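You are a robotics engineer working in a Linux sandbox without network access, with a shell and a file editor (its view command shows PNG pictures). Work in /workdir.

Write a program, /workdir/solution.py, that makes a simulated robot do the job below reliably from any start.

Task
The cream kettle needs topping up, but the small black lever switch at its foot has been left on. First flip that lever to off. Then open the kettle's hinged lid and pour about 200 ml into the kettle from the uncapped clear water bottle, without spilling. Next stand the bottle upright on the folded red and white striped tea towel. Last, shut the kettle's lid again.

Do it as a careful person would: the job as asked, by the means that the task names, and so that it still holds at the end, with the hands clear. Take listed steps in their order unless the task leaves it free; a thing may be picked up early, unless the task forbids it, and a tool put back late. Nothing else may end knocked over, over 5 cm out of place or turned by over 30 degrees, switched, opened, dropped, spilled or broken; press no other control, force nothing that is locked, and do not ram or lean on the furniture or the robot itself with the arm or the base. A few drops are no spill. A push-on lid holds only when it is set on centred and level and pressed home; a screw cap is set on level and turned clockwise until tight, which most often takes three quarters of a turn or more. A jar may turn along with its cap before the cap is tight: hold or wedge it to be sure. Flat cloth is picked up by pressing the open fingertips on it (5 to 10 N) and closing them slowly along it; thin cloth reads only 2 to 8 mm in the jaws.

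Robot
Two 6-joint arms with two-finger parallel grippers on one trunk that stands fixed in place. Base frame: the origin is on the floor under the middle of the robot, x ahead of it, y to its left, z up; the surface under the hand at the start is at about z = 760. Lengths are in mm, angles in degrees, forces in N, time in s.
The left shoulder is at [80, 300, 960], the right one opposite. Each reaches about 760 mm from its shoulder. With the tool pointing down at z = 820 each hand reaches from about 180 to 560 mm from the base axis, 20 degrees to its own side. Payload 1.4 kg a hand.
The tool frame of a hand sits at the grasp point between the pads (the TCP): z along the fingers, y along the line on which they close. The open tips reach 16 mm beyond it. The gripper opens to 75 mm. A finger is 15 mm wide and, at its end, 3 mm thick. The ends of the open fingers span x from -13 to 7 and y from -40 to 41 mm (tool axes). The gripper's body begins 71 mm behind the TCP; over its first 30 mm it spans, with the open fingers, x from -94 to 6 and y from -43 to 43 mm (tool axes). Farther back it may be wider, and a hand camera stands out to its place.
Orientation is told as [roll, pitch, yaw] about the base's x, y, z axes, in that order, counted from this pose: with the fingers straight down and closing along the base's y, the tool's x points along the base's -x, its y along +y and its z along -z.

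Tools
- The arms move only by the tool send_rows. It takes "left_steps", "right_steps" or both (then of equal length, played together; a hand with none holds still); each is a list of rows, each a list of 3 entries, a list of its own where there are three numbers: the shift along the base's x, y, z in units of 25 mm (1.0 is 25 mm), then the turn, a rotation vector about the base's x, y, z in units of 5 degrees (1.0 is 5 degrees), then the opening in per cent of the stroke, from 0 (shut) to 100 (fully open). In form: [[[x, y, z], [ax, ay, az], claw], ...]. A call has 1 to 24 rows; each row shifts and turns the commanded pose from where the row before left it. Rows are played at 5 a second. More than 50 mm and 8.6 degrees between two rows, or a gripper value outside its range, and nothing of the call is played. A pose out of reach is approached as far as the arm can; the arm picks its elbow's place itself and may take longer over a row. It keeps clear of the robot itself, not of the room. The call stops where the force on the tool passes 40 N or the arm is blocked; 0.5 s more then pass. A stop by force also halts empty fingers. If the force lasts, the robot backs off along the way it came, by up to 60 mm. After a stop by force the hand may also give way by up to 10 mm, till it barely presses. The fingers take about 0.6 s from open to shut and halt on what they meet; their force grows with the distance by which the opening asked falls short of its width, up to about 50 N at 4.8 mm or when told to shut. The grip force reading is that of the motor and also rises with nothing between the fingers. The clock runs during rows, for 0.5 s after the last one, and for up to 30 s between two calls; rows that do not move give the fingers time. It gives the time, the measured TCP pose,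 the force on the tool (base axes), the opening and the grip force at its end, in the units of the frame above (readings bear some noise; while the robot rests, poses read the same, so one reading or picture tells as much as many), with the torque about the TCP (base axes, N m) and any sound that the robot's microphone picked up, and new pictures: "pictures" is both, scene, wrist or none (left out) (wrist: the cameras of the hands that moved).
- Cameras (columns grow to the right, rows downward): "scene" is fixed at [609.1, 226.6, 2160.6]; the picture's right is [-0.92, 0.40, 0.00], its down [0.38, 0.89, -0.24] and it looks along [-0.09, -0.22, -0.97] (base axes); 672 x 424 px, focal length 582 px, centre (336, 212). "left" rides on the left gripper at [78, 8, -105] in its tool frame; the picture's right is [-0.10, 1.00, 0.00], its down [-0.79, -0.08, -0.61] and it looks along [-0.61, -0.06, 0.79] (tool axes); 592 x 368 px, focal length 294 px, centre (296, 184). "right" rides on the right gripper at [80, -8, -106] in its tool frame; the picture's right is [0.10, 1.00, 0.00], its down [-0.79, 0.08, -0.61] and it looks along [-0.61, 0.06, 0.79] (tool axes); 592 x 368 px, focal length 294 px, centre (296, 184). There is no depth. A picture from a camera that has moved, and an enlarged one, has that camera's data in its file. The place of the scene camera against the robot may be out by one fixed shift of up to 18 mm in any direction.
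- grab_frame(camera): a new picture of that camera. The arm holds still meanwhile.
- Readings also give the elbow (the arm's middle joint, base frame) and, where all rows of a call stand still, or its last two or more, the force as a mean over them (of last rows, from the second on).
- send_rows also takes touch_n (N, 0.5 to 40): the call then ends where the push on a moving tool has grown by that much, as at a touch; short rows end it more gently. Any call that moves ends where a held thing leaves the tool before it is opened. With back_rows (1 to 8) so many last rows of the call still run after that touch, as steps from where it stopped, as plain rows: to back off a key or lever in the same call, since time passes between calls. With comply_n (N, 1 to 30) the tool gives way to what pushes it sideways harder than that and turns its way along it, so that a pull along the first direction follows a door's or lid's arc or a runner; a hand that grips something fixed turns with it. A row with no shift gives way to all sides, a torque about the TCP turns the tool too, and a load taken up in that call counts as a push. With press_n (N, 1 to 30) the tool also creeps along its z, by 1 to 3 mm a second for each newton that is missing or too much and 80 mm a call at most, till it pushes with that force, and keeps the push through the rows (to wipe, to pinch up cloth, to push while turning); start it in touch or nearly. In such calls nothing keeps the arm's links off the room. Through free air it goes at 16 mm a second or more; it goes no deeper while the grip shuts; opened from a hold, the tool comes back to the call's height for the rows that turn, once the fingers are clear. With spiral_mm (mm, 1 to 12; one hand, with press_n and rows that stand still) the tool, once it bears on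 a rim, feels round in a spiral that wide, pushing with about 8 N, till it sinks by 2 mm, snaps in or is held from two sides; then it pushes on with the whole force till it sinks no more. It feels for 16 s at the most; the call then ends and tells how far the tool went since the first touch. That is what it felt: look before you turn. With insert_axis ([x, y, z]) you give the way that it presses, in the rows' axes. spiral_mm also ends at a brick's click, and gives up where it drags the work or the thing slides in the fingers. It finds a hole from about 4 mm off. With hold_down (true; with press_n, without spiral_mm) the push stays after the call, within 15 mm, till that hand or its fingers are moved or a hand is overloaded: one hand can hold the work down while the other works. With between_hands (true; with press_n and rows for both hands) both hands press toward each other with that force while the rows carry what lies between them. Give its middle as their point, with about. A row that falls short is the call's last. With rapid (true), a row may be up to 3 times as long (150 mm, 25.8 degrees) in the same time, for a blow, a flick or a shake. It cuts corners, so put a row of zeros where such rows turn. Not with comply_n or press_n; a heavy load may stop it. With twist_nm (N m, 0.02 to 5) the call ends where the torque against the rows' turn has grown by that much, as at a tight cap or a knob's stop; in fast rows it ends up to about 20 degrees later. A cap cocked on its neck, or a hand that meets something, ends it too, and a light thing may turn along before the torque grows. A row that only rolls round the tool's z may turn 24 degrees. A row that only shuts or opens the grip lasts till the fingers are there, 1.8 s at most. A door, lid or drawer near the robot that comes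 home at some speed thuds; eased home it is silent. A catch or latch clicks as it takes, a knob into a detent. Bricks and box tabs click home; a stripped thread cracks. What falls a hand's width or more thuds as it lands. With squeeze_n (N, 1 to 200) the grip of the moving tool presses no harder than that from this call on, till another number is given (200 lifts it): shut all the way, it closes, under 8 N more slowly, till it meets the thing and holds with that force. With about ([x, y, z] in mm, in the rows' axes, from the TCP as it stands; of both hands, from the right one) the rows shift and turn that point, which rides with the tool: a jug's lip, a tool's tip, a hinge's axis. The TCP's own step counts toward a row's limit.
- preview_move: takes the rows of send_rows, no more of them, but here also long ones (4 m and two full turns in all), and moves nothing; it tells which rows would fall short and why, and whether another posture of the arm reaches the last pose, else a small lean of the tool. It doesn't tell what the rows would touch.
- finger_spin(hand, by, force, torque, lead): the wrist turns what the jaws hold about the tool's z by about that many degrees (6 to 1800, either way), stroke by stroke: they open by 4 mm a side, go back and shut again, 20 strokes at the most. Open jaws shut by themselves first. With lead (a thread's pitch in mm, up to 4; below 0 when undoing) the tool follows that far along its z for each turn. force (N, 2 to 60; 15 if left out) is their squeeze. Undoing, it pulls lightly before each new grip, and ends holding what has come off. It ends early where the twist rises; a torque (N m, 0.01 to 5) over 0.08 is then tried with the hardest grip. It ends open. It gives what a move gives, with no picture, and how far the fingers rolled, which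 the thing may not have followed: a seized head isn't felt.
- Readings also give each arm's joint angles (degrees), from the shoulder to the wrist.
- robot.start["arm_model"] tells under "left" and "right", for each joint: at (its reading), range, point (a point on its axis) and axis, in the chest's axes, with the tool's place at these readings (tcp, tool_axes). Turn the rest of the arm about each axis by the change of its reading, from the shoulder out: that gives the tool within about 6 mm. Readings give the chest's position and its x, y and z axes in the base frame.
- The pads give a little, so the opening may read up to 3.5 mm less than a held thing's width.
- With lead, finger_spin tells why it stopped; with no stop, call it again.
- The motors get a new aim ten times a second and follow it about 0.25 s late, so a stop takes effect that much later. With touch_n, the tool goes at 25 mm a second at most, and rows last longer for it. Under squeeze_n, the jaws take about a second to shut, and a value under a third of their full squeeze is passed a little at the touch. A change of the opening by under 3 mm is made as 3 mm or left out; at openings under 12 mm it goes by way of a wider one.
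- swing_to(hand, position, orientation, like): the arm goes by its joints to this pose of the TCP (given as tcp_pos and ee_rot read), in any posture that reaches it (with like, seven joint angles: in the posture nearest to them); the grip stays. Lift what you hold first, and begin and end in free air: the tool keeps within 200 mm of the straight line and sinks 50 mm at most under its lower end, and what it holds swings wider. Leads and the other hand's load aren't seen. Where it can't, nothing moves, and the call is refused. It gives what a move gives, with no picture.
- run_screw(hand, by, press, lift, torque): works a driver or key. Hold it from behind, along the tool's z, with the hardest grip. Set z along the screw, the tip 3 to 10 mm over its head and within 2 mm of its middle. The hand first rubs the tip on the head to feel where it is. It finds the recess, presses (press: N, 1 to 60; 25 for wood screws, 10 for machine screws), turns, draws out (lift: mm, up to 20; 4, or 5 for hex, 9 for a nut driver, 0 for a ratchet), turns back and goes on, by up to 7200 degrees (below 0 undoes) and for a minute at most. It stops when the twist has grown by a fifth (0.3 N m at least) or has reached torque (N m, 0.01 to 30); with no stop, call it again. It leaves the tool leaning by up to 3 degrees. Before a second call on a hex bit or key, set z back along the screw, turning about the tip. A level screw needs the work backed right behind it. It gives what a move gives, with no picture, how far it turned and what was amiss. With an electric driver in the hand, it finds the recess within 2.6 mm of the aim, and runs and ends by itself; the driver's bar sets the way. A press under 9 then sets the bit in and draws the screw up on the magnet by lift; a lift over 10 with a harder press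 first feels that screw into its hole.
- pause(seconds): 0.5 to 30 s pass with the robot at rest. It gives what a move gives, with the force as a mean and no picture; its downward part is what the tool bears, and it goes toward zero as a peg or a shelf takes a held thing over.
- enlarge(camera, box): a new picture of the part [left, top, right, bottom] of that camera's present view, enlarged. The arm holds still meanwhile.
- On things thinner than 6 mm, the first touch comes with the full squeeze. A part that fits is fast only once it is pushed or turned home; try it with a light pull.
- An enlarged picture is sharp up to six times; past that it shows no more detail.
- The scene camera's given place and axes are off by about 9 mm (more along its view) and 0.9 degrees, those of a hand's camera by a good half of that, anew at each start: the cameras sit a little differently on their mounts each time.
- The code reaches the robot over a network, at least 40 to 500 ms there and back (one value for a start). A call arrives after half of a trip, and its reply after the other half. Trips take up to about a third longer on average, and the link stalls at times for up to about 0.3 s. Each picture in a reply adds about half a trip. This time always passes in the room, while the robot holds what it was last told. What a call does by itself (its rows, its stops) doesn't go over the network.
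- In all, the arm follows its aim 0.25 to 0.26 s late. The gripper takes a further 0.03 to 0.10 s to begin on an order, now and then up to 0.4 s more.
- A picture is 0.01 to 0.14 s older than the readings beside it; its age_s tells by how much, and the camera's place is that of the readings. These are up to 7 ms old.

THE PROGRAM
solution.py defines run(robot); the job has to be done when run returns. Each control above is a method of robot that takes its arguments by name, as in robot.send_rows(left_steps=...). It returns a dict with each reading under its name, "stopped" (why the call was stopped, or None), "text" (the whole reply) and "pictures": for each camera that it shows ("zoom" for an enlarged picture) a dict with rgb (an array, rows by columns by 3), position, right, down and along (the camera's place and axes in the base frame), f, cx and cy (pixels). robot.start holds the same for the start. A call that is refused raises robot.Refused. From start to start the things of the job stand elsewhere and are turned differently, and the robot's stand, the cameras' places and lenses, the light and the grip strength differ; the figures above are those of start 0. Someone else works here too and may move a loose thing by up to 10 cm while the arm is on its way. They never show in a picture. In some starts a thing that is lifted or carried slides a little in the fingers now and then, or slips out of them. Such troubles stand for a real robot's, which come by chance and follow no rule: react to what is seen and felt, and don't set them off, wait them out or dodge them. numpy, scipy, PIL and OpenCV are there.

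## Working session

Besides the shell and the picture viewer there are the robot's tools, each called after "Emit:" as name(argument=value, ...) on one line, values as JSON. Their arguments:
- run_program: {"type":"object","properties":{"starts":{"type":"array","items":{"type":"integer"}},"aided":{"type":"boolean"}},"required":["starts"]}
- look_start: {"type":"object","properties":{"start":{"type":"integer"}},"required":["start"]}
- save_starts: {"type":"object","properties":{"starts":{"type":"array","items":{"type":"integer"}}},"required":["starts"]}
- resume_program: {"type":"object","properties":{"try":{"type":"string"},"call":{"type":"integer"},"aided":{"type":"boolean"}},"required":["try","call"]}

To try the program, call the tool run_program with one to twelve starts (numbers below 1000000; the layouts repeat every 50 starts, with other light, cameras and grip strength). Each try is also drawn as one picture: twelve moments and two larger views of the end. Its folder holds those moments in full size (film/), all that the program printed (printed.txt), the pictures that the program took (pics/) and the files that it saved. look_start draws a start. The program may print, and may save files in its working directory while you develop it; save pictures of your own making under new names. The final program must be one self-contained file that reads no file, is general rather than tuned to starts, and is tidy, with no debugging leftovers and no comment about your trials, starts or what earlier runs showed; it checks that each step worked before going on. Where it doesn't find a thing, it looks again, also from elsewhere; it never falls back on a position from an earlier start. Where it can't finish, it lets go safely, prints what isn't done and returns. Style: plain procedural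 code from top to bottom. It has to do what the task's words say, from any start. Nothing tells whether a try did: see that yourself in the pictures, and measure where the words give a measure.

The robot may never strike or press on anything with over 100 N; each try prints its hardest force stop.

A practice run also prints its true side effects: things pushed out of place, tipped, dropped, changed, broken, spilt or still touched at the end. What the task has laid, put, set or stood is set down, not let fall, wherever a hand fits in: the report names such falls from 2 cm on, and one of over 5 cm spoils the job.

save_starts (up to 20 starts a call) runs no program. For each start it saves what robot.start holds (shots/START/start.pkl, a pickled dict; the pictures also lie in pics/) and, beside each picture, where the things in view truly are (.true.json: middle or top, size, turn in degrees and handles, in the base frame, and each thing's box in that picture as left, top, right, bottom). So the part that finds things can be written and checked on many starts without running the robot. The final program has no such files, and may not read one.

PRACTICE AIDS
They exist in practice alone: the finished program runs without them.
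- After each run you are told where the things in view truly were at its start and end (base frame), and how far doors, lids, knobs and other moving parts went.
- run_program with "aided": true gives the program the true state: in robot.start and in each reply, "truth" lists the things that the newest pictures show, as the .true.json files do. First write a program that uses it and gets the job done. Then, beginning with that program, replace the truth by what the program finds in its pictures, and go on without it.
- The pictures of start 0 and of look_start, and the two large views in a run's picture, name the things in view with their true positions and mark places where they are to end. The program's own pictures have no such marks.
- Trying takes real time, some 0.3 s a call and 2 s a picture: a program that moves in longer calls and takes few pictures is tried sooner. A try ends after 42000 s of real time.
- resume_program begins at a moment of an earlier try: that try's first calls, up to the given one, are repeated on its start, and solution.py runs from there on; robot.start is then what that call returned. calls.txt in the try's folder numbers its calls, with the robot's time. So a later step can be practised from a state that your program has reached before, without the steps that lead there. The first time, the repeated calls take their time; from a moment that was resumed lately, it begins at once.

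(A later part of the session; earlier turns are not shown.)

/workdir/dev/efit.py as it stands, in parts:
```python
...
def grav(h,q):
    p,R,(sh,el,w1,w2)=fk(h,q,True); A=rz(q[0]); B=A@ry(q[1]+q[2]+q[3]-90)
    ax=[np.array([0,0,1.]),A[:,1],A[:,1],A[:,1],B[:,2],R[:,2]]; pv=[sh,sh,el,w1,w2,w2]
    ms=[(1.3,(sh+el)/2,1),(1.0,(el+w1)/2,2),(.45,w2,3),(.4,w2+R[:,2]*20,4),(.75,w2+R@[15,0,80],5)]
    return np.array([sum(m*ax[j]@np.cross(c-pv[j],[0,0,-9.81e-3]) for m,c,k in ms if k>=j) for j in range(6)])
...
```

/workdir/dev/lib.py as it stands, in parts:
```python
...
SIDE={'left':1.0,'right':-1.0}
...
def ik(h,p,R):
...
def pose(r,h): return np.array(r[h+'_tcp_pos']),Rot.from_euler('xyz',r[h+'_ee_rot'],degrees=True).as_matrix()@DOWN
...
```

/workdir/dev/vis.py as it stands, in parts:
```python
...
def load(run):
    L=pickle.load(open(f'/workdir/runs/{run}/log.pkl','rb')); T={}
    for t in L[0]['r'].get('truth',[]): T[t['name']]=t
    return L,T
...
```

```bash
cd /workdir; cat dev/vis.py
```

```text
import sys; sys.path.insert(0,'/workdir/dev')
from lib import *
import cv2
from scipy.optimize import least_squares
KP=dict(r1=76.,z1=35.,r2=62.,z2=208.,rb=89.5,zb=0.5,g0=81.,g1=99.,gz0=50.,gz1=155.,gw=11.,zt=23.,rk=11.,zk=238.,xk=13.)
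def axes(c): return np.array([c['right'],c['down'],c['along']])
def ring(r,z,az):
    a=np.radians(az); u=np.c_[np.cos(a),np.sin(a),0*a]
    return u*np.reshape(r,(-1,1))+np.outer(z+0*a,[0,0,1.]),u
def outline(eye,k=KP):
    """rows: point, tangent, outward, kind"""
    out=[]; Z=np.array([0,0,1.])
    rad=lambda z:k['r1']+(k['r2']-k['r1'])*(z-k['z1'])/(k['z2']-k['z1'])
    sl=(k['r1']-k['r2'])/(k['z2']-k['z1'])
    def add(P,T,O,kind,ok): out.append(np.c_[P,T+0*P,O+0*P,np.full(len(P),kind),ok])
    def facing(P,u,s):
        v=eye-P; return ((u+s*Z)*v).sum(1)/np.linalg.norm(v,axis=1)
    az=np.arange(0,360,4.)
    P,u=ring(k['r1'],k['z1'],az); add(P,np.cross(Z,u),-Z,0,(facing(P,u,sl)>0.25)&(abs(az-120)>9)&(abs(az-180)>25))
    P,u=ring(k['r2'],k['z2'],az); add(P,np.cross(Z,u),Z,3,(facing(P,u,sl)>0.25)&(abs(az-180)<125)&(abs(az-180)>25))
    P,u=ring(k['rb'],k['zb'],az); add(P,np.cross(Z,u),-Z,2,(facing(P,u,0)>0.15)&(abs(az-120)>22)&(abs(az-180)>25))
    zz=np.arange(42,186,6.); d=np.hypot(*eye[:2]); a0=np.degrees(np.arctan2(eye[1],eye[0]))
    half=np.degrees(np.arccos(np.clip(rad(eye[2])/d,-1,1)))
    for s in (-1,1):
        a=(a0+s*half)%360; P,u=ring(rad(zz),zz,zz*0+a); add(P,Z-sl*u,u,1,zz*0+(abs(a-180)>22))
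    zz=np.arange(56,150,7.)
    for s,g in ((-1,'g0'),(1,'g1')):
        P,u=ring(rad(zz),zz,k[g]+(s*k['gw']/10)*(zz-100)/50); add(P,Z-sl*u,-s*np.cross(Z,u),4,facing(P,u,sl)>0.35)
    a=np.linspace(k['g0']+4,k['g1']-4,4)
    for s,g in ((1,'gz0'),(-1,'gz1')):
        P,u=ring(rad(k[g]),k[g],a); add(P,np.cross(Z,u),s*Z,4,facing(P,u,sl)>0.35)
    return np.vstack(out)
def sample(im,uv):
    uv=np.asarray(uv,np.float32); sh=uv.shape[:-1]; n=uv.size//2; pad=-n%1024
    m=np.vstack([uv.reshape(-1,2),np.zeros((pad,2),np.float32)]).reshape(-1,1024,2)-0.5
    o=cv2.remap(im,m,None,cv2.INTER_LINEAR,borderMode=cv2.BORDER_REPLICATE)
    return o.reshape(n+pad,-1)[:n].reshape(sh+im.shape[2:])
def maps(rgb,t0=None):
    im=rgb.astype(np.float32); s=cv2.GaussianBlur(im,(0,0),1.0)+8
    y=np.log(s[...,1]/s[...,2]); lum=cv2.GaussianBlur(im.mean(2),(0,0),0.6)
    hi=np.percentile(lum,85)
    if t0 is None: t0=np.median(y[lum>hi])
    sg=lambda x:1/(1+np.exp(-np.clip(x,-30,30)))
    dark=sg((0.42-lum/hi)/0.04)
    cream=sg((y-t0-0.05)/0.012)*sg((0.17-y+t0)/0.015)*(1-dark)
    return dict(im=im,cream=cream.astype(np.float32),dark=dark.astype(np.float32),t0=t0)
def proj(c,Rc,tc,P):
    d=(P-tc)@Rc.T; return np.stack([c['cx']+c['f']*d[...,0]/d[...,2],c['cy']+c['f']*d[...,1]/d[...,2]],-1)
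def edges(c,M,Rc,tc,E,reach,free=None):
    P,T,O,kind=E[:,:3],E[:,3:6],E[:,6:9],E[:,9]
    uv=proj(c,Rc,tc,P); t=proj(c,Rc,tc,P+T)-uv; t/=np.linalg.norm(t,axis=1)[:,None]+1e-9
    n=np.c_[-t[:,1],t[:,0]]; n*=np.sign(((proj(c,Rc,tc,P+O)-uv)*n).sum(1))[:,None]
    w=6; s=np.arange(-reach-w,reach+w+.1,.5)
    G=uv[:,None,None]+s[None,:,None,None]*n[:,None,None]+np.array([-1.2,0,1.2])[None,None,:,None]*t[:,None,None]
    cr=sample(M['cream'],G).mean(2); dk=sample(M['dark'],G).mean(2); col=sample(M['im'],G).mean(2)
    def win(a,lo,hi):
        cs=np.cumsum(a,1); i=np.arange(2*w,len(s)-2*w); return (cs[:,i+hi]-cs[:,i+lo-1])/(hi-lo+1)
    bef=lambda a:win(a,-8,-1); aft=lambda a:win(a,1,8)
    k=kind[:,None]
    sc=np.where(k==2,bef(dk)-aft(dk),np.where((k==0)|(k==4),np.minimum(bef(cr)-aft(cr),win(dk,1,4)-bef(dk)+.3),bef(cr)-aft(cr)))
    ss=s[2*w:-2*w]; j=np.argmax(sc-0.25*(ss/reach)**2,1); r=np.arange(len(P)); q=sc[r,j]; j=j+2*w
    seg=col[r[:,None],j[:,None]+np.arange(-8,9)]
    g=np.linalg.norm(seg[:,2:]-seg[:,:-2],axis=2)
    gi=np.argmax((g*np.exp(-0.5*(np.arange(-7,8)/4.)**2))[:,2:-2],1)+2
    idx=gi[:,None]+np.arange(-2,3); gg=g[r[:,None],idx]; gg=np.maximum(gg-0.5*gg.max(1,keepdims=True),0)**1+1e-9
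    off=s[j]+((idx-7)*gg).sum(1)/gg.sum(1)*0.5
    hit=uv+off[:,None]*n; H,W=M['dark'].shape
    ok=(E[:,10]>0)&(q>0.4)&(hit[:,0]>3)&(hit[:,1]>3)&(hit[:,0]<W-3)&(hit[:,1]<H-3)
    if free is not None: ok&=sample(free,hit)>0.5
    return hit,n,ok
def fit_view(c,M,Rc,tc,k=KP,reaches=(20,12,8,4,3),free=None,prior=(6,40)):
    R0,t0=Rc,tc; x=np.zeros(6)
    for reach in reaches:
        E=outline(tc,k); hit,n,ok=edges(c,M,Rc,tc,E,reach,free)
        if ok.sum()<10: return R0,t0,None
        def res(x):
            e=((proj(c,R0@rv(x[:3]),t0+x[3:],E[ok,:3])-hit[ok])*n[ok]).sum(1); s=max(0.5,reach/5)
            return np.r_[np.sign(e)*np.sqrt(np.log1p((e/s)**2)),x[:3]/prior[0],x[3:]/prior[1]]
        x=least_squares(res,x,max_nfev=15).x; Rc,tc=R0@rv(x[:3]),t0+x[3:]
    e=((proj(c,Rc,tc,E[:,:3])-hit)*n).sum(1)
    return Rc,tc,dict(hit=hit,n=n,ok=ok,e=e,E=E)
def in_kettle(c,K,yaw):
    A=rz(yaw+180); U,_,V=np.linalg.svd(axes(c)); return U@V@A,A.T@(c['position']-K)
def draw(c,Rc,tc,info,k=KP):
    im=c['rgb'].copy(); E=outline(tc,k)
    for u in proj(c,Rc,tc,E[E[:,10]>0,:3]): cv2.circle(im,tuple(np.round((u-.5)*16).astype(int)),16,(0,255,0),-1,cv2.LINE_AA,4)
    if info:
        for u in info['hit'][info['ok']&(abs(info['e'])>1)]: cv2.circle(im,tuple(np.round((u-.5)*16).astype(int)),20,(255,0,0),-1,cv2.LINE_AA,4)
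    return im
def tile(ims,cols,w=None,out='/workdir/dev/s.png'):
    w=w or ims[0].shape[1]; h=round(ims[0].shape[0]*w/ims[0].shape[1])
    ims=[cv2.resize(i,(w,h),interpolation=cv2.INTER_AREA if i.shape[1]>w else cv2.INTER_CUBIC) for i in ims]
    ims+= [ims[0]*0]*(-len(ims)%cols)
    cv2.imwrite(out,np.vstack([np.hstack(ims[i:i+cols]) for i in range(0,len(ims),cols)])[...,::-1])
def load(run):
    L=pickle.load(open(f'/workdir/runs/{run}/log.pkl','rb')); T={}
    for t in L[0]['r'].get('truth',[]): T[t['name']]=t
    return L,T
KP.update(r1=78.6,z1=32.4,r2=60.1,z2=208.,g0=67.9,g1=87.9,gz0=49.8,gz1=159.9,gw=-0.5)
def ortho(A): U,_,V=np.linalg.svd(A); return U@V
def finger(sg,gap):
    return np.array([(x,sg*(gap/2+y),z) for x,y,z in [(6,0,16),(-7,0,16),(-21,0,2),(-50,0,-30),(-70,0,-58),(6,30,-66),(6,19,-36),(6,9.5,-14),(6,6.3,-1),(6,3.2,15)]],float)
def hand_mask(c,A,o,gap,grow):
    m=np.zeros(c['rgb'].shape[:2],np.uint8)
    for sg in(-1,1):
        cv2.fillConvexPoly(m,cv2.convexHull(np.round(proj(c,A,o,finger(sg,gap))).astype(np.int32)),1)
    w=gap/2+30
    cv2.fillConvexPoly(m,np.round(proj(c,A,o,np.array([(6,-w,-59),(6,w,-59),(-94,w+30,-100),(-94,-w-30,-100.)]))).astype(np.int32),1)
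    return (cv2.distanceTransform(1-m,cv2.DIST_L2,3)>grow*c['f']/294).astype(np.float32)
def find_mount(c,lum,A,o,gap):
    tips=[];P=[];Q=[]
    for sg in(-1,1):
        P.append([6,sg*(gap/2+2),16.]); u=proj(c,A,o,np.array(P[-1]))
        poly=proj(c,A,o,finger(sg,gap))-u+[14,9]
        t=np.full((36*8,28*8),255,np.uint8); cv2.fillPoly(t,[np.round(poly*8-.5).astype(np.int32)],0)
        t=cv2.GaussianBlur(cv2.resize(t,(28,36),interpolation=cv2.INTER_AREA).astype(np.float32),(0,0),.7)
        x,y=np.round(u-[14+40,9+32]).astype(int); w=lum[y:y+36+64,x:x+28+80]
        w=np.minimum(w,2.6*np.percentile(w,8)+10)
        s=cv2.matchTemplate(w,t,cv2.TM_CCOEFF_NORMED); j,i=np.unravel_index(s[1:-1,1:-1].argmax(),s[1:-1,1:-1].shape); i+=1;j+=1
        sub=lambda a,b,c_:0.5*(a-c_)/min(a-2*b+c_,-1e-6)
        tips.append([x+i+sub(*s[j,i-1:i+2])+14,y+j+sub(*s[j-1:j+2,i])+9]); Q.append(s[j,i])
    r=least_squares(lambda z:(proj(c,A,z,np.array(P))-tips).ravel(),o)
    return r.x,min(Q),abs(r.fun).max()
def krad(z): return 78.6-(z-32.4)*0.1053
def kettle_scores(c,M,free,Rc,tc,C):
    """C: candidate foot centres"""
    pts=[(krad(z),a,z,0) for z in(42,80,120,160,198) for a in(-62,-35,-12,12,35,62)]
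    pts+=[(r,a,z,1) for r,z in((89,12),(80,27)) for a in(-60,-36,-12,12,36,60)]+[(r,a,z,1) for r,a,z in((35,-80,220),(35,80,220),(45,0,218),(0,0,223))]
    pts+=[(krad(z)+13,a,z,2) for z in(55,90,125,160) for a in(-85,85)]
    pts=np.array(pts,float); a=np.radians(pts[:,1])[None]+np.arctan2(tc[1]-C[:,1],tc[0]-C[:,0])[:,None]
    P=C[:,None]+np.stack([pts[:,0]*np.cos(a),pts[:,0]*np.sin(a),pts[:,2]+0*a],-1)
    d=(P-tc)@Rc.T; z=np.maximum(d[...,2],1); uv=np.stack([c['cx']+c['f']*d[...,0]/z,c['cy']+c['f']*d[...,1]/z],-1)
    H,W=free.shape; st=cv2.GaussianBlur(np.dstack([M['cream'],M['dark'],free]),(0,0),c['f']/200)
    S=sample(st,np.clip(uv,-5,2000)); vis=S[...,2]*(uv[...,0]>0)*(uv[...,1]>0)*(uv[...,0]<W)*(uv[...,1]<H)*(d[...,2]>60)
    k=pts[:,3]
    return ((S[...,0]-.4)*vis)[:,k==0].mean(1)+0.8*((S[...,1]-.4)*vis)[:,k==1].mean(1)+0.6*((.3-S[...,0])*vis)[:,k==2].mean(1)
def kettle_heading(c,M,free,Rc,tc,C,heads):
    pts=[(krad(z),a,z) for z in range(58,156,12) for a in(72,79,86)]+[(krad(z)+3,180,z) for z in(50,55,60,190,195,200)]+[(80,120,36),(84,120,38)]
    side=[(krad(z),a,z) for z in range(58,156,12) for a in(61,97)]
    pts=np.array(pts+side,float); w=np.r_[np.ones(len(pts)-len(side)),-np.ones(len(side))*1.3]
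    a=np.radians(pts[:,1][None]+heads[:,None]); u=np.stack([np.cos(a),np.sin(a),0*a],-1); P=C+u*pts[:,0,None]+np.outer(pts[:,2],[0,0,1])
    v=tc-P; vis=np.clip(((u+[0,0,.1])*v).sum(-1)/np.linalg.norm(v,axis=-1)*4-.8,0,1)
    S=sample(np.dstack([M['cream'],free]),proj(c,Rc,tc,P))
    return ((1-S[...,0]-.2*(w>0))*S[...,1]*vis*w).sum(1)
def locate_kettle(c,M,free,Rc,tc,xs,ys,zs,heads,tilts=(-5,0,5)):
    C=np.stack(np.meshgrid(xs,ys,zs),-1).reshape(-1,3).astype(float); best=(-9,)
    for t in tilts:
        R=rz(t)@Rc; s=kettle_scores(c,M,free,R,tc,C); i=s.argmax()
        if s[i]>best[0]: best=(s[i],C[i],t)
    g=np.arange(-18,19,6); C=best[1]+np.stack(np.meshgrid(g,g,g),-1).reshape(-1,3)
    for t in best[2]+np.array([-2.5,0,2.5]):
        R=rz(t)@Rc; s=kettle_scores(c,M,free,R,tc,C); i=s.argmax()
        if s[i]>best[0]: best=(s[i],C[i],t)
    R=rz(best[2])@Rc; hs=kettle_heading(c,M,free,R,tc,best[1],heads); A=rz(heads[hs.argmax()])
    return best[0],hs.max(),R@A,A.T@(tc-best[1])
```

```bash
cd /workdir; cat dev/feas.py; cat dev/t2.py; cat dev/efit2.py; cat solution.py
```

```text
from lib import *
import json,itertools
def layouts():
    out=[]
    for s in range(50):
        T={}
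        for c in ['left','right','scene']:
            for t in json.load(open(f'../shots/{s}/pics/000_{c}.true.json'))['things']: T[t['name']]=t
        K,yaw=true_kettle(T); out.append((s,K,yaw+180,np.r_[T['water bottle']['centre'][:2],760.],np.r_[T['folded tea towel']['centre'][:2],777.],T))
    return out
def hand_pts(gap):
    P=[(x,s*(gap/2+y),z) for s in(-1,1) for x,y,z in[(6,3,16),(-7,3,16),(6,14,-25),(-40,14,-25),(6,30,-62),(-25,30,-62),(-50,30,-62),(-72,30,-62),(-94,30,-62)]]
    P+=[(x,y,z) for x in(6,-44,-94) for y in(-43,0,43) for z in(-62,-100)]
    P+=[(79+x,y,-106+z) for x in(-18,18) for y in(-26,26) for z in(-18,18)]+[(40,0,-108)]
    P+=[(-44+x,y,z) for x,y in((35,0),(-35,0),(0,35),(0,-35)) for z in(-130,-170)]
    return np.array(P,float)
BP=np.array([(r*np.cos(a),r*np.sin(a),z) for r,z in[(31,3),(32,40),(32,90),(32,135),(24,158),(18,175),(16,195),(13,213)] for a in np.radians(np.arange(0,360,30))])
def kettle_dist(P,K,head,lid):
    L=(P-K)@rz(head); r=np.hypot(L[:,0],L[:,1]); z=L[:,2]
    def box(*d):
        d=np.array(d); return np.linalg.norm(np.maximum(d,0),axis=0)+np.minimum(d.max(0),0)
    D=[box(r-(82-0.1*z),z-213),box(r-90,z-24),box(np.hypot(L[:,0]-55,L[:,1])-25,abs(z-200)-13),box(abs(L[:,0]+100)-42,abs(L[:,1])-13,abs(z-125)-85)]
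    Q=(L-[-62,0,215])@ry(-lid); D.append(box(np.hypot(Q[:,0]-62,Q[:,1])-62,abs(Q[:,2]-3)-7))
    return np.min(D,0)
def grasp_R(al): return ry(al)@FWD
def pour_pose(K,beta,th,gam,al,hg,back,high):
    Rb=rz(beta)@ry(th)@rz(gam); lip=K+rz(beta)@[-back,0,213+high]
    foot=lip-rz(beta)@ry(th)@[12,0,213]
    return foot,Rb,foot+Rb@[0,0,hg],Rb@grasp_R(al)
if __name__=='__main__':
  LY=layouts(); Ks={(tuple(K.round(-1)),hd) for s,K,hd,B,T,_ in LY}
  for al,hg in[(0,125),(10,110),(20,100),(20,85),(30,80)]:
    print('al',al,'hg',hg)
    for h in SIDE:
        row=[]
        for K,hd in sorted(Ks):
            K=np.array(K); best=None
            for high in(20,30,40,55,70):
                for beta in hd+180+np.arange(-120,121,10):
                    for gam in range(-180,180,10):
                        m=99;c=99
                        for th in(86,60):
                            foot,Rb,p,R=pour_pose(K,beta,th,gam,al,hg,28,high+(86-th)*.4); q=ik(h,p,R); m=min(m,margin(q),99 if q is None else q[2]-35)
                            if m<6: break
                            c=min(c,kettle_dist(np.vstack([p+hand_pts(64)@R.T,foot+BP@Rb.T]),K,hd,82).min())
                        if m>=6 and c>13 and(best is None or m>best[0]): best=(round(m),high,int((beta+180)%360-180),gam)
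                if best: break
            row.append(f"{K[0]:.0f},{K[1]:.0f}:"+('-' if not best else '%d/h%d/b%d/g%d'%best))
        print(' ',h[0],' '.join(row))
from feas import *
LY=layouts()
def arm_pts(h,q):
    p,R,(sh,el,w1,w2)=fk(h,q,True)
    return np.array([el,(el+w1)/2,w1,w2,(sh+el)/2])
def plate(P):
    d=np.array([P[:,0]-135,abs(P[:,1])-390,abs(P[:,2]-830)-35]); return np.linalg.norm(np.maximum(d,0),axis=0)+np.minimum(d.max(0),0)
for al,hg in[(0,125),(8,115)]:
  print(al,hg)
  for s,K,hd,B,T,_ in LY:
    out=[]
    for X in(B,T):
        ok=[]
        for yaw in range(-180,180,5):
            R=rz(yaw)@grasp_R(al); good=True
            for back,up in((0,0),(60,0),(0,130),(60,130)):
                p=X+[0,0,hg+up]-rz(yaw)@[back,0,0]; q=ik('left',p,R)
                if margin(q)<4 or q[2]<30: good=False;break
                P=p+hand_pts(75)@R.T
                if min(kettle_dist(P,K,hd,82).min(),plate(P).min())<15 or min(plate(arm_pts('left',q)).min(),kettle_dist(arm_pts('left',q),K,hd,82).min())<50: good=False;break
            if good: ok.append(yaw)
        sp=np.split(ok,np.nonzero(np.diff(ok)>5)[0]+1); out.append(' '.join(f'{a[0]}..{a[-1]}' for a in sp if len(a)))
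    if s in(0,3,4,6,9,10,15,17,21,26,27,32,34,37,41,42,45,47) or '' in out: print(s,B[:2],'|',out[0],'|',T[:2],'|',out[1])
from vis import *
exec(open('efit.py').read().split('for (s,h),rows')[0])
np.set_printoptions(precision=2)
for (s,h),rows in ALL.items():
    rows=[r for r in rows if r['n']>=60]
    for mode in ('g','gf','gfd','gfdo'):
        def res(x,rep=False):
            out=[]
            for r in rows:
                p,R=model(h,r['q'],x,mode); Rc=rv(x[6:9])@r['A']@R.T; tc=p+R@(r['o']+x[24:27]*('o' in mode)); f=r['info']; ok=f['ok']&(abs(f['e'])<1)
                B=r['B']@rz(x[21]); uv=(proj(r['c'],Rc@B,B.T@(tc-r['K']),f['E'][ok,:3])-[296,184])/294
                uv=uv*(1+x[22]/100*('f' in mode)+x[23]/100*('d' in mode)*(uv**2).sum(1)[:,None])*294+[296,184]
                out.append(((uv-f['hit'][ok])*f['n'][ok]).sum(1))
            if rep: return np.sqrt((np.concatenate(out)**2).mean())
            return np.r_[np.concatenate(out)/5,x[:6]/3,x[6:9]/.5,x[9:15]/[1,.2,.2,.6,.6,.6],x[15:21]/1,x[22:]/5]
        x=least_squares(res,np.zeros(27)).x
        if mode in('g','gfd','gfdo'): print(s,h[0],mode.ljust(4),'off',x[:6].round(1),'cam',x[6:9].round(1),'flex',x[10:15],'yaw,f,k',x[21:24].round(1),x[24:].round(1),'rms',res(x,True).round(2))
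import sys; sys.path.insert(0,'/workdir/dev')
from lib import *
def run(robot):
    quiet()
    b=Bot(robot)
    try:
        K,yaw=true_kettle(b.truth); B=np.array(b.truth['water bottle']['centre'])
        rng=np.random.default_rng(int(B[0]))
        for h in SIDE:
            p,R=b.cmd[h]; b.line(h,p+[0,0,115],tag='up')
        park={h:fk(h,np.array([5*SIDE[h],-15,95,80,0,0])) for h in SIDE}
        for h in SIDE: b.joint(h,*park[h],tag='park')
        for h in SIDE:
            s=SIDE[h]
            b.joint(h,*fk(h,np.array([-25*s,-5,90,85,0,0])),tag='look',pictures='wrist')
            qs=[]
            while len(qs)<11:
                q=rng.uniform([-70,-40,50,-60,-65,-100],[70,50,150,84,65,100]); p,R=fk(h,q); c=cam_of(h,p,R)
                W=p+HAND@R.T
                if W[:,2].min()<1015 or (W[:,1]*s).min()<-100 or abs(W[:,1]).max()>420 or W[:,0].max()>640 or W[:,0].min()<170: continue
                P=np.array([K+[0,0,0],K+[0,0,230]])
                if ((P-c['position'])@c['along']).min()<150: continue
                uv=project(c,P)
                if uv[:,1].min()<35 or uv[:,1].max()>215 or abs(uv[:,0]-296).max()>170: continue
                q0=qs[-1] if qs else ik(h,*b.cmd[h]); ok=True
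                for t in np.linspace(0,1,12):
                    p,R=fk(h,q0+(q-q0)*t); W=p+HAND@R.T
                    if W[:,2].min()<1012 or (W[:,1]*s).min()<-120: ok=False
                if ok: qs.append(q)
            for q in qs: b.joint(h,*fk(h,q),tag='cal',pictures='wrist')
            b.joint(h,*fk(h,np.array([0,-15,85,70,0,0])),tag='park')
            b.joint(h,*park[h],tag='shut',claw=0,pictures='wrist')
    finally: b.save()
```

```bash
cd /workdir; cat dev/efit.py; ls runs/006_start0/pics | head -80; cat shots/0/pics/000_left.true.json | head -120
```

```text
from vis import *
np.set_printoptions(precision=1)
ALL=pickle.load(open('all.pkl','rb'))
def grav(h,q):
    p,R,(sh,el,w1,w2)=fk(h,q,True); A=rz(q[0]); B=A@ry(q[1]+q[2]+q[3]-90)
    ax=[np.array([0,0,1.]),A[:,1],A[:,1],A[:,1],B[:,2],R[:,2]]; pv=[sh,sh,el,w1,w2,w2]
    ms=[(1.3,(sh+el)/2,1),(1.0,(el+w1)/2,2),(.45,w2,3),(.4,w2+R[:,2]*20,4),(.75,w2+R@[15,0,80],5)]
    return np.array([sum(m*ax[j]@np.cross(c-pv[j],[0,0,-9.81e-3]) for m,c,k in ms if k>=j) for j in range(6)])
def model(h,q,x,mode):
    g=grav(h,q); dq=x[:6].copy()
    if 'g' in mode: dq+=x[9:15]*g
    if 'b' in mode: dq+=x[15:21]*np.tanh(g/0.05)
    p,R=fk(h,q+dq); return p,R
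for (s,h),rows in ALL.items():
    rows=[r for r in rows if r['n']>=70]
    for mode in ('','g','gb'):
        def res(x,rep=False):
            out=[]
            for r in rows:
                p,R=model(h,r['q'],x,mode); Rc=rv(x[6:9])@r['A']@R.T; tc=p+R@r['o']; f=r['info']; ok=f['ok']&(abs(f['e'])<1)
                B=r['B']@rz(x[21]); e=((proj(r['c'],Rc@B,B.T@(tc-r['K']),f['E'][ok,:3])-f['hit'][ok])*f['n'][ok]).sum(1); out.append(e)
            if rep: return np.array([np.sqrt((e**2).mean()) for e in out])
            return np.r_[np.concatenate(out)/5,x[:6]/3,x[6:9]/.5,x[9:15]/1,x[15:21]/1]
        x=least_squares(res,np.zeros(22)).x
        print(s,h[0],mode.ljust(2),'off',x[:6],'cam',x[6:9],'flex',x[10:15] if mode else '','bl',x[16:21] if 'b' in mode else '','yaw',x[21:],'rms',res(x,True))
000_left.json
000_left.png
000_right.json
000_right.png
000_scene.json
000_scene.png
001_right.json
001_right.png
002_zoom.json
002_zoom.png
003_right.json
003_right.png
004_zoom.json
004_zoom.png
005_right.json
005_right.png
007_zoom.json
007_zoom.png
008_right.json
008_right.png
009_zoom.json
009_zoom.png
010_right.json
010_right.png
011_zoom.json
011_zoom.png
012_left.json
012_left.png
014_zoom.json
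014_zoom.png
015_zoom.json
015_zoom.png
016_left.json
016_left.png
016_scene.json
016_scene.png
017_zoom.json
017_zoom.png
{"time_s": 0.0, "things": [{"name": "kettle switch", "centre": [604.0, -165.0, 789.0], "handles": [[599.0, -168.0, 791.0]], "moves": "turns", "axis": [0.5, -0.87, 0.0], "pivot": [637.0, -146.0, 798.0], "now": 14.0, "shut_open": [0.0, 14.0]}, {"name": "kettle lid", "centre": [701.0, -113.0, 975.0], "handles": [[700.0, -97.0, 998.0]], "moves": "turns", "axis": [1.0, 0.0, 0.0], "pivot": [700.0, -172.0, 975.0], "now": -0.0, "shut_open": [0.0, 82.0]}, {"name": "water bottle", "centre": [534.0, 203.0, 866.0], "size": [64.0, 64.0, 213.0], "yaw": 98.0, "tilt": 0, "foot_top_z": [760.0, 973.0], "box": [115, 187, 237, 368]}, {"name": "kettle", "centre": [700.0, -141.0, 874.0], "size": [219.0, 156.0, 196.0], "yaw": -90.0, "tilt": 0, "foot_top_z": [776.0, 972.0], "handles": [[700.0, -235.0, 889.0]], "box": [0, 266, 63, 368]}, {"name": "folded tea towel", "centre": [405.0, -193.0, 768.0], "size": [158.0, 164.0, 17.0], "yaw": -27.0, "tilt": 0, "foot_top_z": [759.0, 777.0]}, {"name": "lid", "centre": [450.0, -350.0, 766.0], "size": [32.0, 32.0, 13.0], "yaw": -90.0, "tilt": 0, "foot_top_z": [760.0, 773.0]}, {"name": "lid", "centre": [400.0, -500.0, 913.0], "size": [66.0, 65.0, 26.0], "yaw": -90.0, "tilt": 0, "foot_top_z": [900.0, 926.0]}, {"name": "coffee jar", "centre": [400.0, -500.0, 841.0], "size": [80.0, 80.0, 163.0], "yaw": -90.0, "tilt": 0, "foot_top_z": [760.0, 923.0]}, {"name": "dial", "centre": [530.0, -450.0, 808.0], "moves": "turns", "axis": [0.0, 0.0, -1.0], "pivot": [530.0, -450.0, 799.0], "now": 0.0, "shut_open": [0.0, 355.0]}, {"name": "kitchen timer", "centre": [530.0, -450.0, 777.0], "size": [62.0, 62.0, 34.0], "yaw": -90.0, "tilt": 0, "foot_top_z":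 [760.0, 794.0]}, {"name": "teaspoon", "centre": [590.0, -220.0, 767.0], "size": [140.0, 29.0, 14.0], "yaw": -78.0, "tilt": 0, "foot_top_z": [760.0, 774.0], "handles": [[586.0, -201.0, 767.0]]}, {"name": "sponge", "centre": [640.0, -510.0, 776.0], "corners": [[686.0, -481.0, 763.0], [631.0, -457.0, 763.0], [594.0, -539.0, 789.0], [649.0, -563.0, 763.0]], "top_z": 792.0}, {"name": "kettle base", "centre": [700.0, -110.0, 771.0], "size": [179.0, 179.0, 23.0], "yaw": -90.0, "tilt": 0, "foot_top_z": [760.0, 783.0], "box": [0, 248, 78, 328]}, {"name": "mobile phone", "centre": [625.0, 575.0, 765.0], "size": [71.0, 9.0, 146.0], "yaw": 76.0, "tilt": 90, "foot_top_z": [760.0, 769.0], "box": [489, 228, 575, 294]}, {"name": "table ironing board", "centre": [765.0, 250.0, 768.0], "size": [480.0, 300.0, 16.0], "yaw": -90.0, "tilt": 0, "foot_top_z": [760.0, 776.0], "box": [65, 251, 383, 362]}, {"name": "creased handkerchief", "centre": [768.0, 247.0, 777.0], "corners": [[893.0, 120.0, 777.0], [891.0, 379.0, 781.0], [626.0, 385.0, 778.0], [628.0, 126.0, 780.0]], "top_z": 781.0, "own_corners": [[626.0, 385.0, 778.0], [628.0, 126.0, 780.0], [893.0, 120.0, 777.0], [891.0, 379.0, 781.0]], "lies_open": 1.0, "box": [229, 275, 362, 322]}]}
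```

View /workdir/start0/pics/000_scene.png

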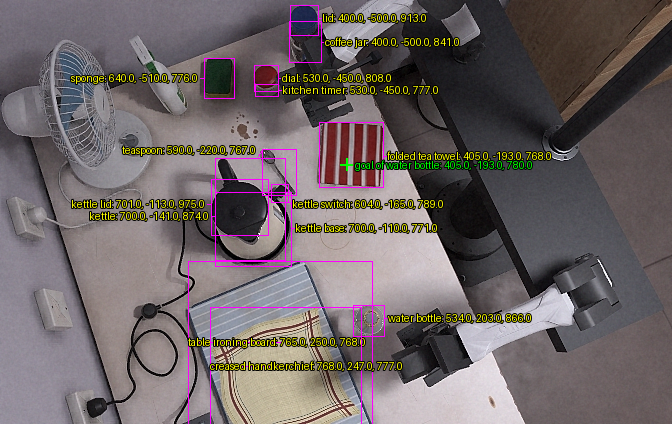

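View /workdir/start0/pics/000_left.png

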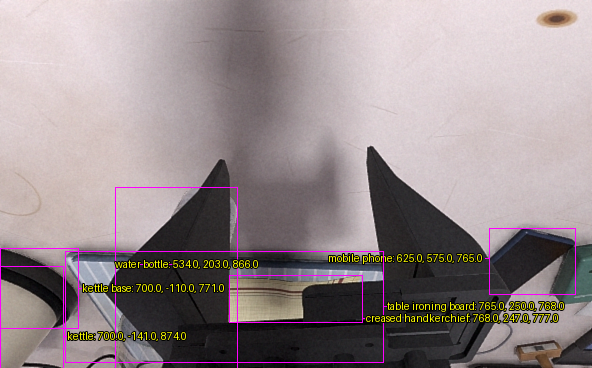

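```bash
cd /workdir; cat dev/sheet.py; cd runs/006_start0/pics; python3 ../../../dev/sheet.py 3 592 001_right.png 002_zoom.png 003_right.png 004_zoom.png 005_right.png 007_zoom.png 008_right.png 009_zoom.png 011_zoom.png 012_left.png 014_zoom.png 015_zoom.png; cat ../printed.txt | tail -30
```

```text
import sys,glob,os
from PIL import Image, ImageDraw
def sheet(files,out,cols=2,w=None):
    ims=[Image.open(f).convert('RGB') for f in files]
    W=w or max(i.width for i in ims); ims=[i if i.width==W else i.resize((W,round(i.height*W/i.width)),Image.LANCZOS) for i in ims]
    H=max(i.height for i in ims)
    S=Image.new('RGB',(W*cols,H*((len(ims)+cols-1)//cols)))
    for k,(i,f) in enumerate(zip(ims,files)):
        ImageDraw.Draw(i).text((4,4),'/'.join(f.split('/')[-3::2]),fill=(255,255,0)); S.paste(i,(W*(k%cols),H*(k//cols)))
    S.save(out)
if __name__=='__main__':
    sheet(sys.argv[3:],'/workdir/dev/s.png',int(sys.argv[1]),int(sys.argv[2]))
   2.0 r v1           p [ 421.1 -251.8  998.2] err [ 1.1 -1.8 -1.8] [-0.2  0.6 -0.7] F [1.5, -1.1, -0.1] T [0.0, 0.04, -0.05] gap 74.9 0.1
   4.0 r v2           p [ 474.5 -234.2  883.5] err [4.5 0.8 3.5] [ 0.1 -0.4  0. ] F [-0.4, -1.1, 1.7] T [-0.01, 0.06, 0.07] gap 74.9 0.0
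   5.9 r v3           p [ 479.8 -138.4  893.3] err [-0.2  1.6  3.3] [0.3 0.  0.2] F [-1.6, -0.9, 0.3] T [0.02, 0.01, 0.08] gap 74.9 0.1
   7.9 r v4           p [ 478.8 -178.4 1021.7] err [-1.2  1.6 -8.3] [-0.2  0.6 -0.3] F [-1.5, 0.5, -4.0] T [0.01, -0.13, -0.08] gap 74.9 0.1
   9.8 r v5           p [ 558.8 -151.  1061.8] err [-1.2 -1.   1.8] [ 0.2 -0.5 -0.1] F [-9.2, -2.5, -5.5] T [-0.01, -0.1, 0.05] gap 74.9 0.1
  12.4 l b1           p [381.  238.1 899.4] err [ 1.   3.1 -0.6] [0.2 0.5 0.6] F [6.3, -0.3, 0.5] T [-0.01, 0.1, 0.03] gap 74.9 0.1
  14.4 l b2           p [441.8 222.9 902.7] err [1.8 0.9 2.7] [ 0.3 -0.1  0.1] F [1.1, -0.5, 1.6] T [0.1, 0.11, -0.02] gap 74.9 0.0
```

View /workdir/dev/s.png

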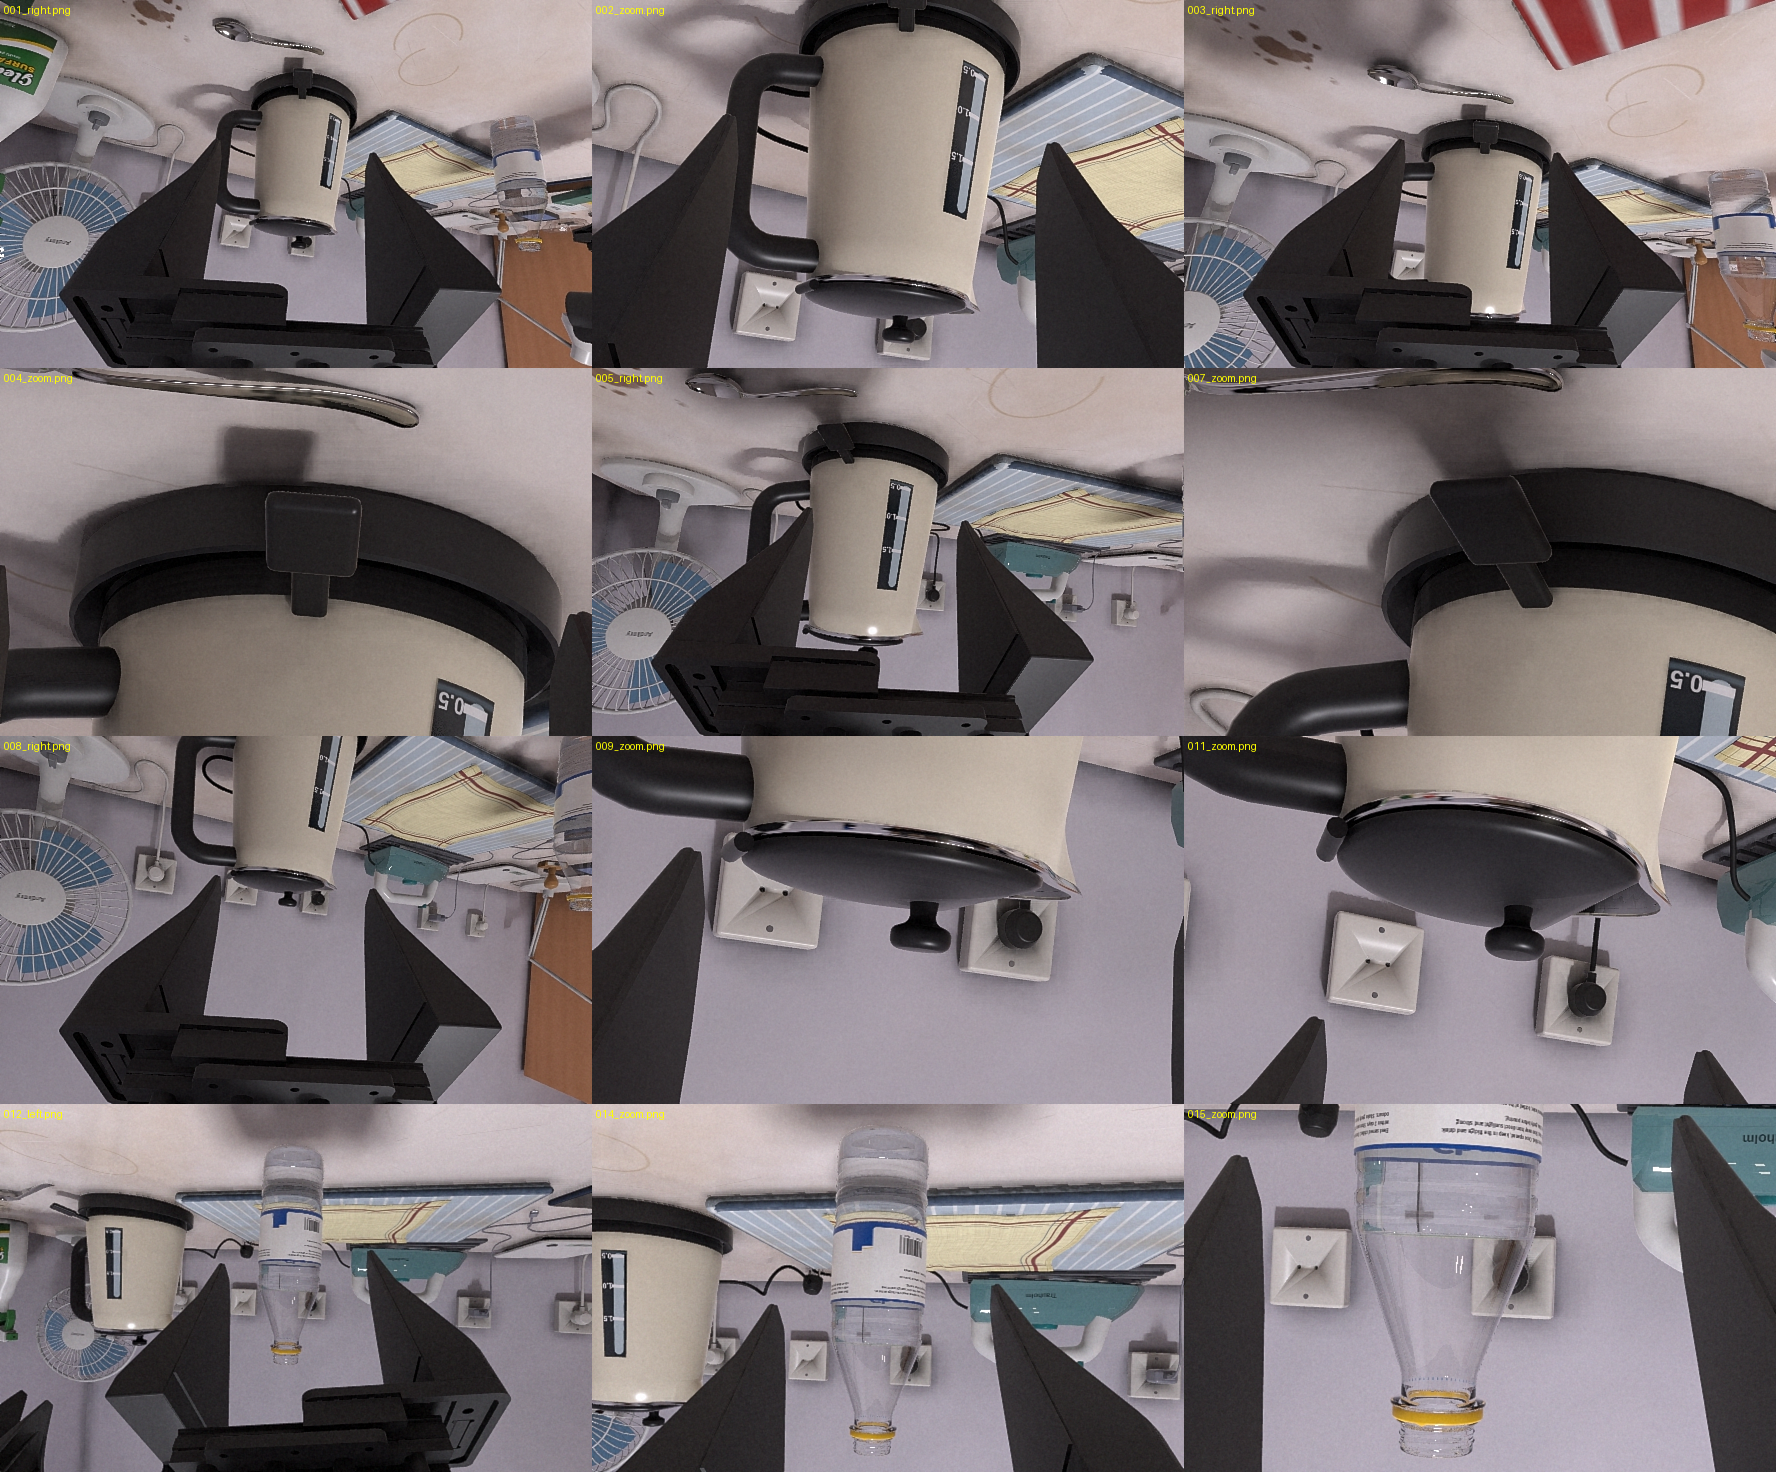

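```bash
cd /workdir/dev; cat > t3.py <<'EOF'
from vis import *
exec(open('efit.py').read().split('def model')[0].split("ALL=")[1].split('\n',1)[1])
np.set_printoptions(precision=2)
for s in (0,9,13,19):
    L,T=load(f'008_start{s}')
    for h in SIDE:
        rows=[];prev=None
        for e in L:
            if h+'_tcp_pos' not in e['r']: continue
            qc=ik(h,*e['cmd'][h]); qr=ik(h,*pose(e['r'],h))
            if prev is not None and abs(qc-prev).max()>1: rows.append((qr-qc,np.sign(qc-prev)*(abs(qc-prev)>3),grav(h,qc),qc-prev))
            prev=qc
        E,S,G,D=[np.array(x) for x in zip(*rows)]
        out=[]
        for j in range(6):
            ok=S[:,j]!=0
            A=np.c_[S[ok,j],np.ones(ok.sum()),G[ok,j]]; x=np.linalg.lstsq(A,E[ok,j],rcond=None)[0]
            out.append(f"fr{x[0]:.2f} c{x[1]:.2f} g{x[2]:.2f} r{np.std(A@x-E[ok,j]):.2f}")
        print(s,h[0],' | '.join(out))
        if s==0 and h=='left':
            for e,d in zip(E,D): print(e,d.round())
EOF
python3 t3.py; python3 - <<'EOF'
import pickle
L=pickle.load(open('/workdir/runs/008_start0/log.pkl','rb'))
print(L[5]['r']['text']); print(L[5]['r'].keys())
EOF
```

```text
0 l fr-0.15 c0.10 g0.00 r0.19 | fr-0.57 c-0.17 g0.03 r0.26 | fr-0.53 c-1.42 g0.24 r0.44 | fr-0.33 c0.07 g-0.05 r0.30 | fr-0.35 c-0.14 g0.52 r0.23 | fr-0.37 c0.04 g-1.25 r0.15
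[-0.16 -0.05  0.21 -0.16  0.   -0.06] [  0.  -2. -24.  26.   0.   0.]
[-0.16  0.97 -1.25  0.58  0.25 -0.15] [  5. -40.  26.  -6.  -0.  -0.]
[ 0.45 -0.28  0.33 -0.25 -0.28  0.44] [-30.  10.  -5.   5.  -0.   0.]
[ 0.29  0.52 -0.43  0.67  0.38  0.35] [ -3.  -3.  17. -73. -30. -82.]
[-0.28 -0.26  0.09 -0.5   0.42 -0.54] [ 29.  40. -45.  53. -26.  59.]
[ 0.04  0.31 -0.08  0.08  0.35  0.41] [  3. -43.  57. -20.  -6. -51.]
[ 0.23 -0.41  0.66 -0.14 -0.37 -0.32] [-17.  10. -37.  -0.  31.  11.]
[ 0.18  0.66 -0.5   0.06  0.22  0.28] [ -1. -13.  24. -19. -12. -13.]
[ 0.48 -0.92  1.62 -0.83 -0.46  0.13] [ -1.  10. -22.  14.  14. -14.]
[ 0.32  0.02  0.48 -0.49 -0.36 -0.23] [-18.  -1. -17.  41.  53.  78.]
[-0.34 -0.8   0.76  0.11  1.    0.32] [ 24.  25. -14. -23. -84. -52.]
[ 0.12  0.83 -0.22  0.03 -0.62 -0.2 ] [  8. -14.  37. -19.  39. 111.]
[ 0.01  0.38 -0.06 -0.06  0.09  0.01] [ -15.  -11.   -0.   15.   -0. -145.]
[ 0.25 -0.27 -0.35  0.88 -0.49 -0.29] [ -7.  29. -30. -11.  29. 154.]
[ 0.15 -1.    0.63  0.4  -0.14 -0.42] [-0.  1. -1. -0.  1.  6.]
[ 0.31  0.2  -0.42 -0.08 -0.09  0.69] [ 23. -40.  25.  27.  -7. -62.]
[ 0.07 -0.3  -0.68 -0.02 -0.39 -0.03] [ 5.  0. 10. 10.  0. -0.]
0 r fr-0.22 c0.03 g0.00 r0.22 | fr-0.23 c0.37 g-0.08 r0.25 | fr-0.50 c-1.08 g0.21 r0.49 | fr-0.30 c-0.08 g0.01 r0.48 | fr-0.29 c-0.10 g0.42 r0.18 | fr-0.31 c-0.02 g0.05 r0.22
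9 l fr-0.26 c0.04 g0.00 r0.11 | fr-0.56 c-0.21 g0.04 r0.22 | fr-0.51 c0.62 g-0.08 r0.30 | fr-0.44 c0.00 g0.08 r0.30 | fr-0.51 c0.07 g0.04 r0.11 | fr-0.17 c0.12 g3.87 r0.21
9 r fr-0.25 c0.06 g0.00 r0.15 | fr-0.56 c-0.83 g0.14 r0.28 | fr-0.17 c1.62 g-0.28 r0.40 | fr-0.40 c0.15 g-0.31 r0.27 | fr-0.31 c0.00 g0.57 r0.16 | fr-0.30 c0.00 g0.79 r0.17
13 l fr-0.12 c-0.02 g0.00 r0.14 | fr-0.34 c0.10 g-0.04 r0.19 | fr-0.44 c-0.68 g0.13 r0.32 | fr-0.38 c-0.31 g0.31 r0.21 | fr-0.23 c0.01 g0.52 r0.15 | fr-0.40 c0.04 g0.61 r0.18
13 r fr-0.18 c-0.11 g0.00 r0.15 | fr-0.56 c-0.49 g0.09 r0.20 | fr-0.35 c2.46 g-0.43 r0.30 | fr-0.39 c-0.14 g0.17 r0.26 | fr-0.12 c0.07 g1.11 r0.11 | fr-0.34 c-0.01 g-0.42 r0.16
19 l fr-0.25 c-0.09 g0.00 r0.15 | fr-0.34 c-0.00 g-0.03 r0.28 | fr-0.43 c-0.91 g0.21 r0.47 | fr-0.36 c-0.14 g-0.01 r0.38 | fr-0.37 c0.07 g0.17 r0.15 | fr-0.37 c-0.01 g-2.38 r0.15
19 r fr-0.29 c0.03 g0.00 r0.13 | fr-0.28 c-0.28 g0.05 r0.30 | fr-0.23 c0.19 g-0.01 r0.32 | fr-0.36 c0.01 g-0.14 r0.26 | fr-0.32 c-0.04 g0.58 r0.17 | fr-0.40 c0.02 g-1.41 r0.19
t: 8.2
left_tcp_pos: [272.5, 202.4, 1059.5]
left_ee_rot: [-0.2, -10.2, -25.0]
left_ft_force: [-3.6, 1.6, -5.6]
left_wrist_torque: [0.01, -0.08, 0.03]
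left_finger_gap: 74.9
left_finger_force: 0.1
left_joint angles: [24.6, -5.2, 0.0, 90.3, 84.8, 89.7, -0.4]
left_elbow: [56.0, 301.9, 1223.0]
right_tcp_pos: [282.3, -317.5, 1074.5]
right_ee_rot: [0.1, -20.1, -4.8]
right_ft_force: [0.2, 0.2, 1.8]
right_wrist_torque: [0.01, 0.03, 0.07]
right_finger_gap: 74.9
right_finger_force: 0.1
right_joint angles: [-4.6, -15.3, 0.0, 95.6, 79.6, 90.0, 0.2]
right_elbow: [11.0, -296.1, 1215.0]
left joints allow a turn about the tool's z of: [120.0, -120.0]
chest position: [0.2, -0.1, 959.8]
chest axes: [[1.0, 0.0, 0.0], [0.0, 1.0, 0.0], [0.0, 0.0, 1.0]]
dict_keys(['stopped', 'text', 't', 'left_tcp_pos', 'left_ee_rot', 'left_ft_force', 'left_wrist_torque', 'left_finger_gap', 'left_finger_force', 'left_joint angles', 'left_elbow', 'right_tcp_pos', 'right_ee_rot', 'right_ft_force', 'right_wrist_torque', 'right_finger_gap', 'right_finger_force', 'right_joint angles', 'right_elbow', "left joints allow a turn about the tool's z of", 'chest position', 'chest axes', 'truth', 'pictures'])
```

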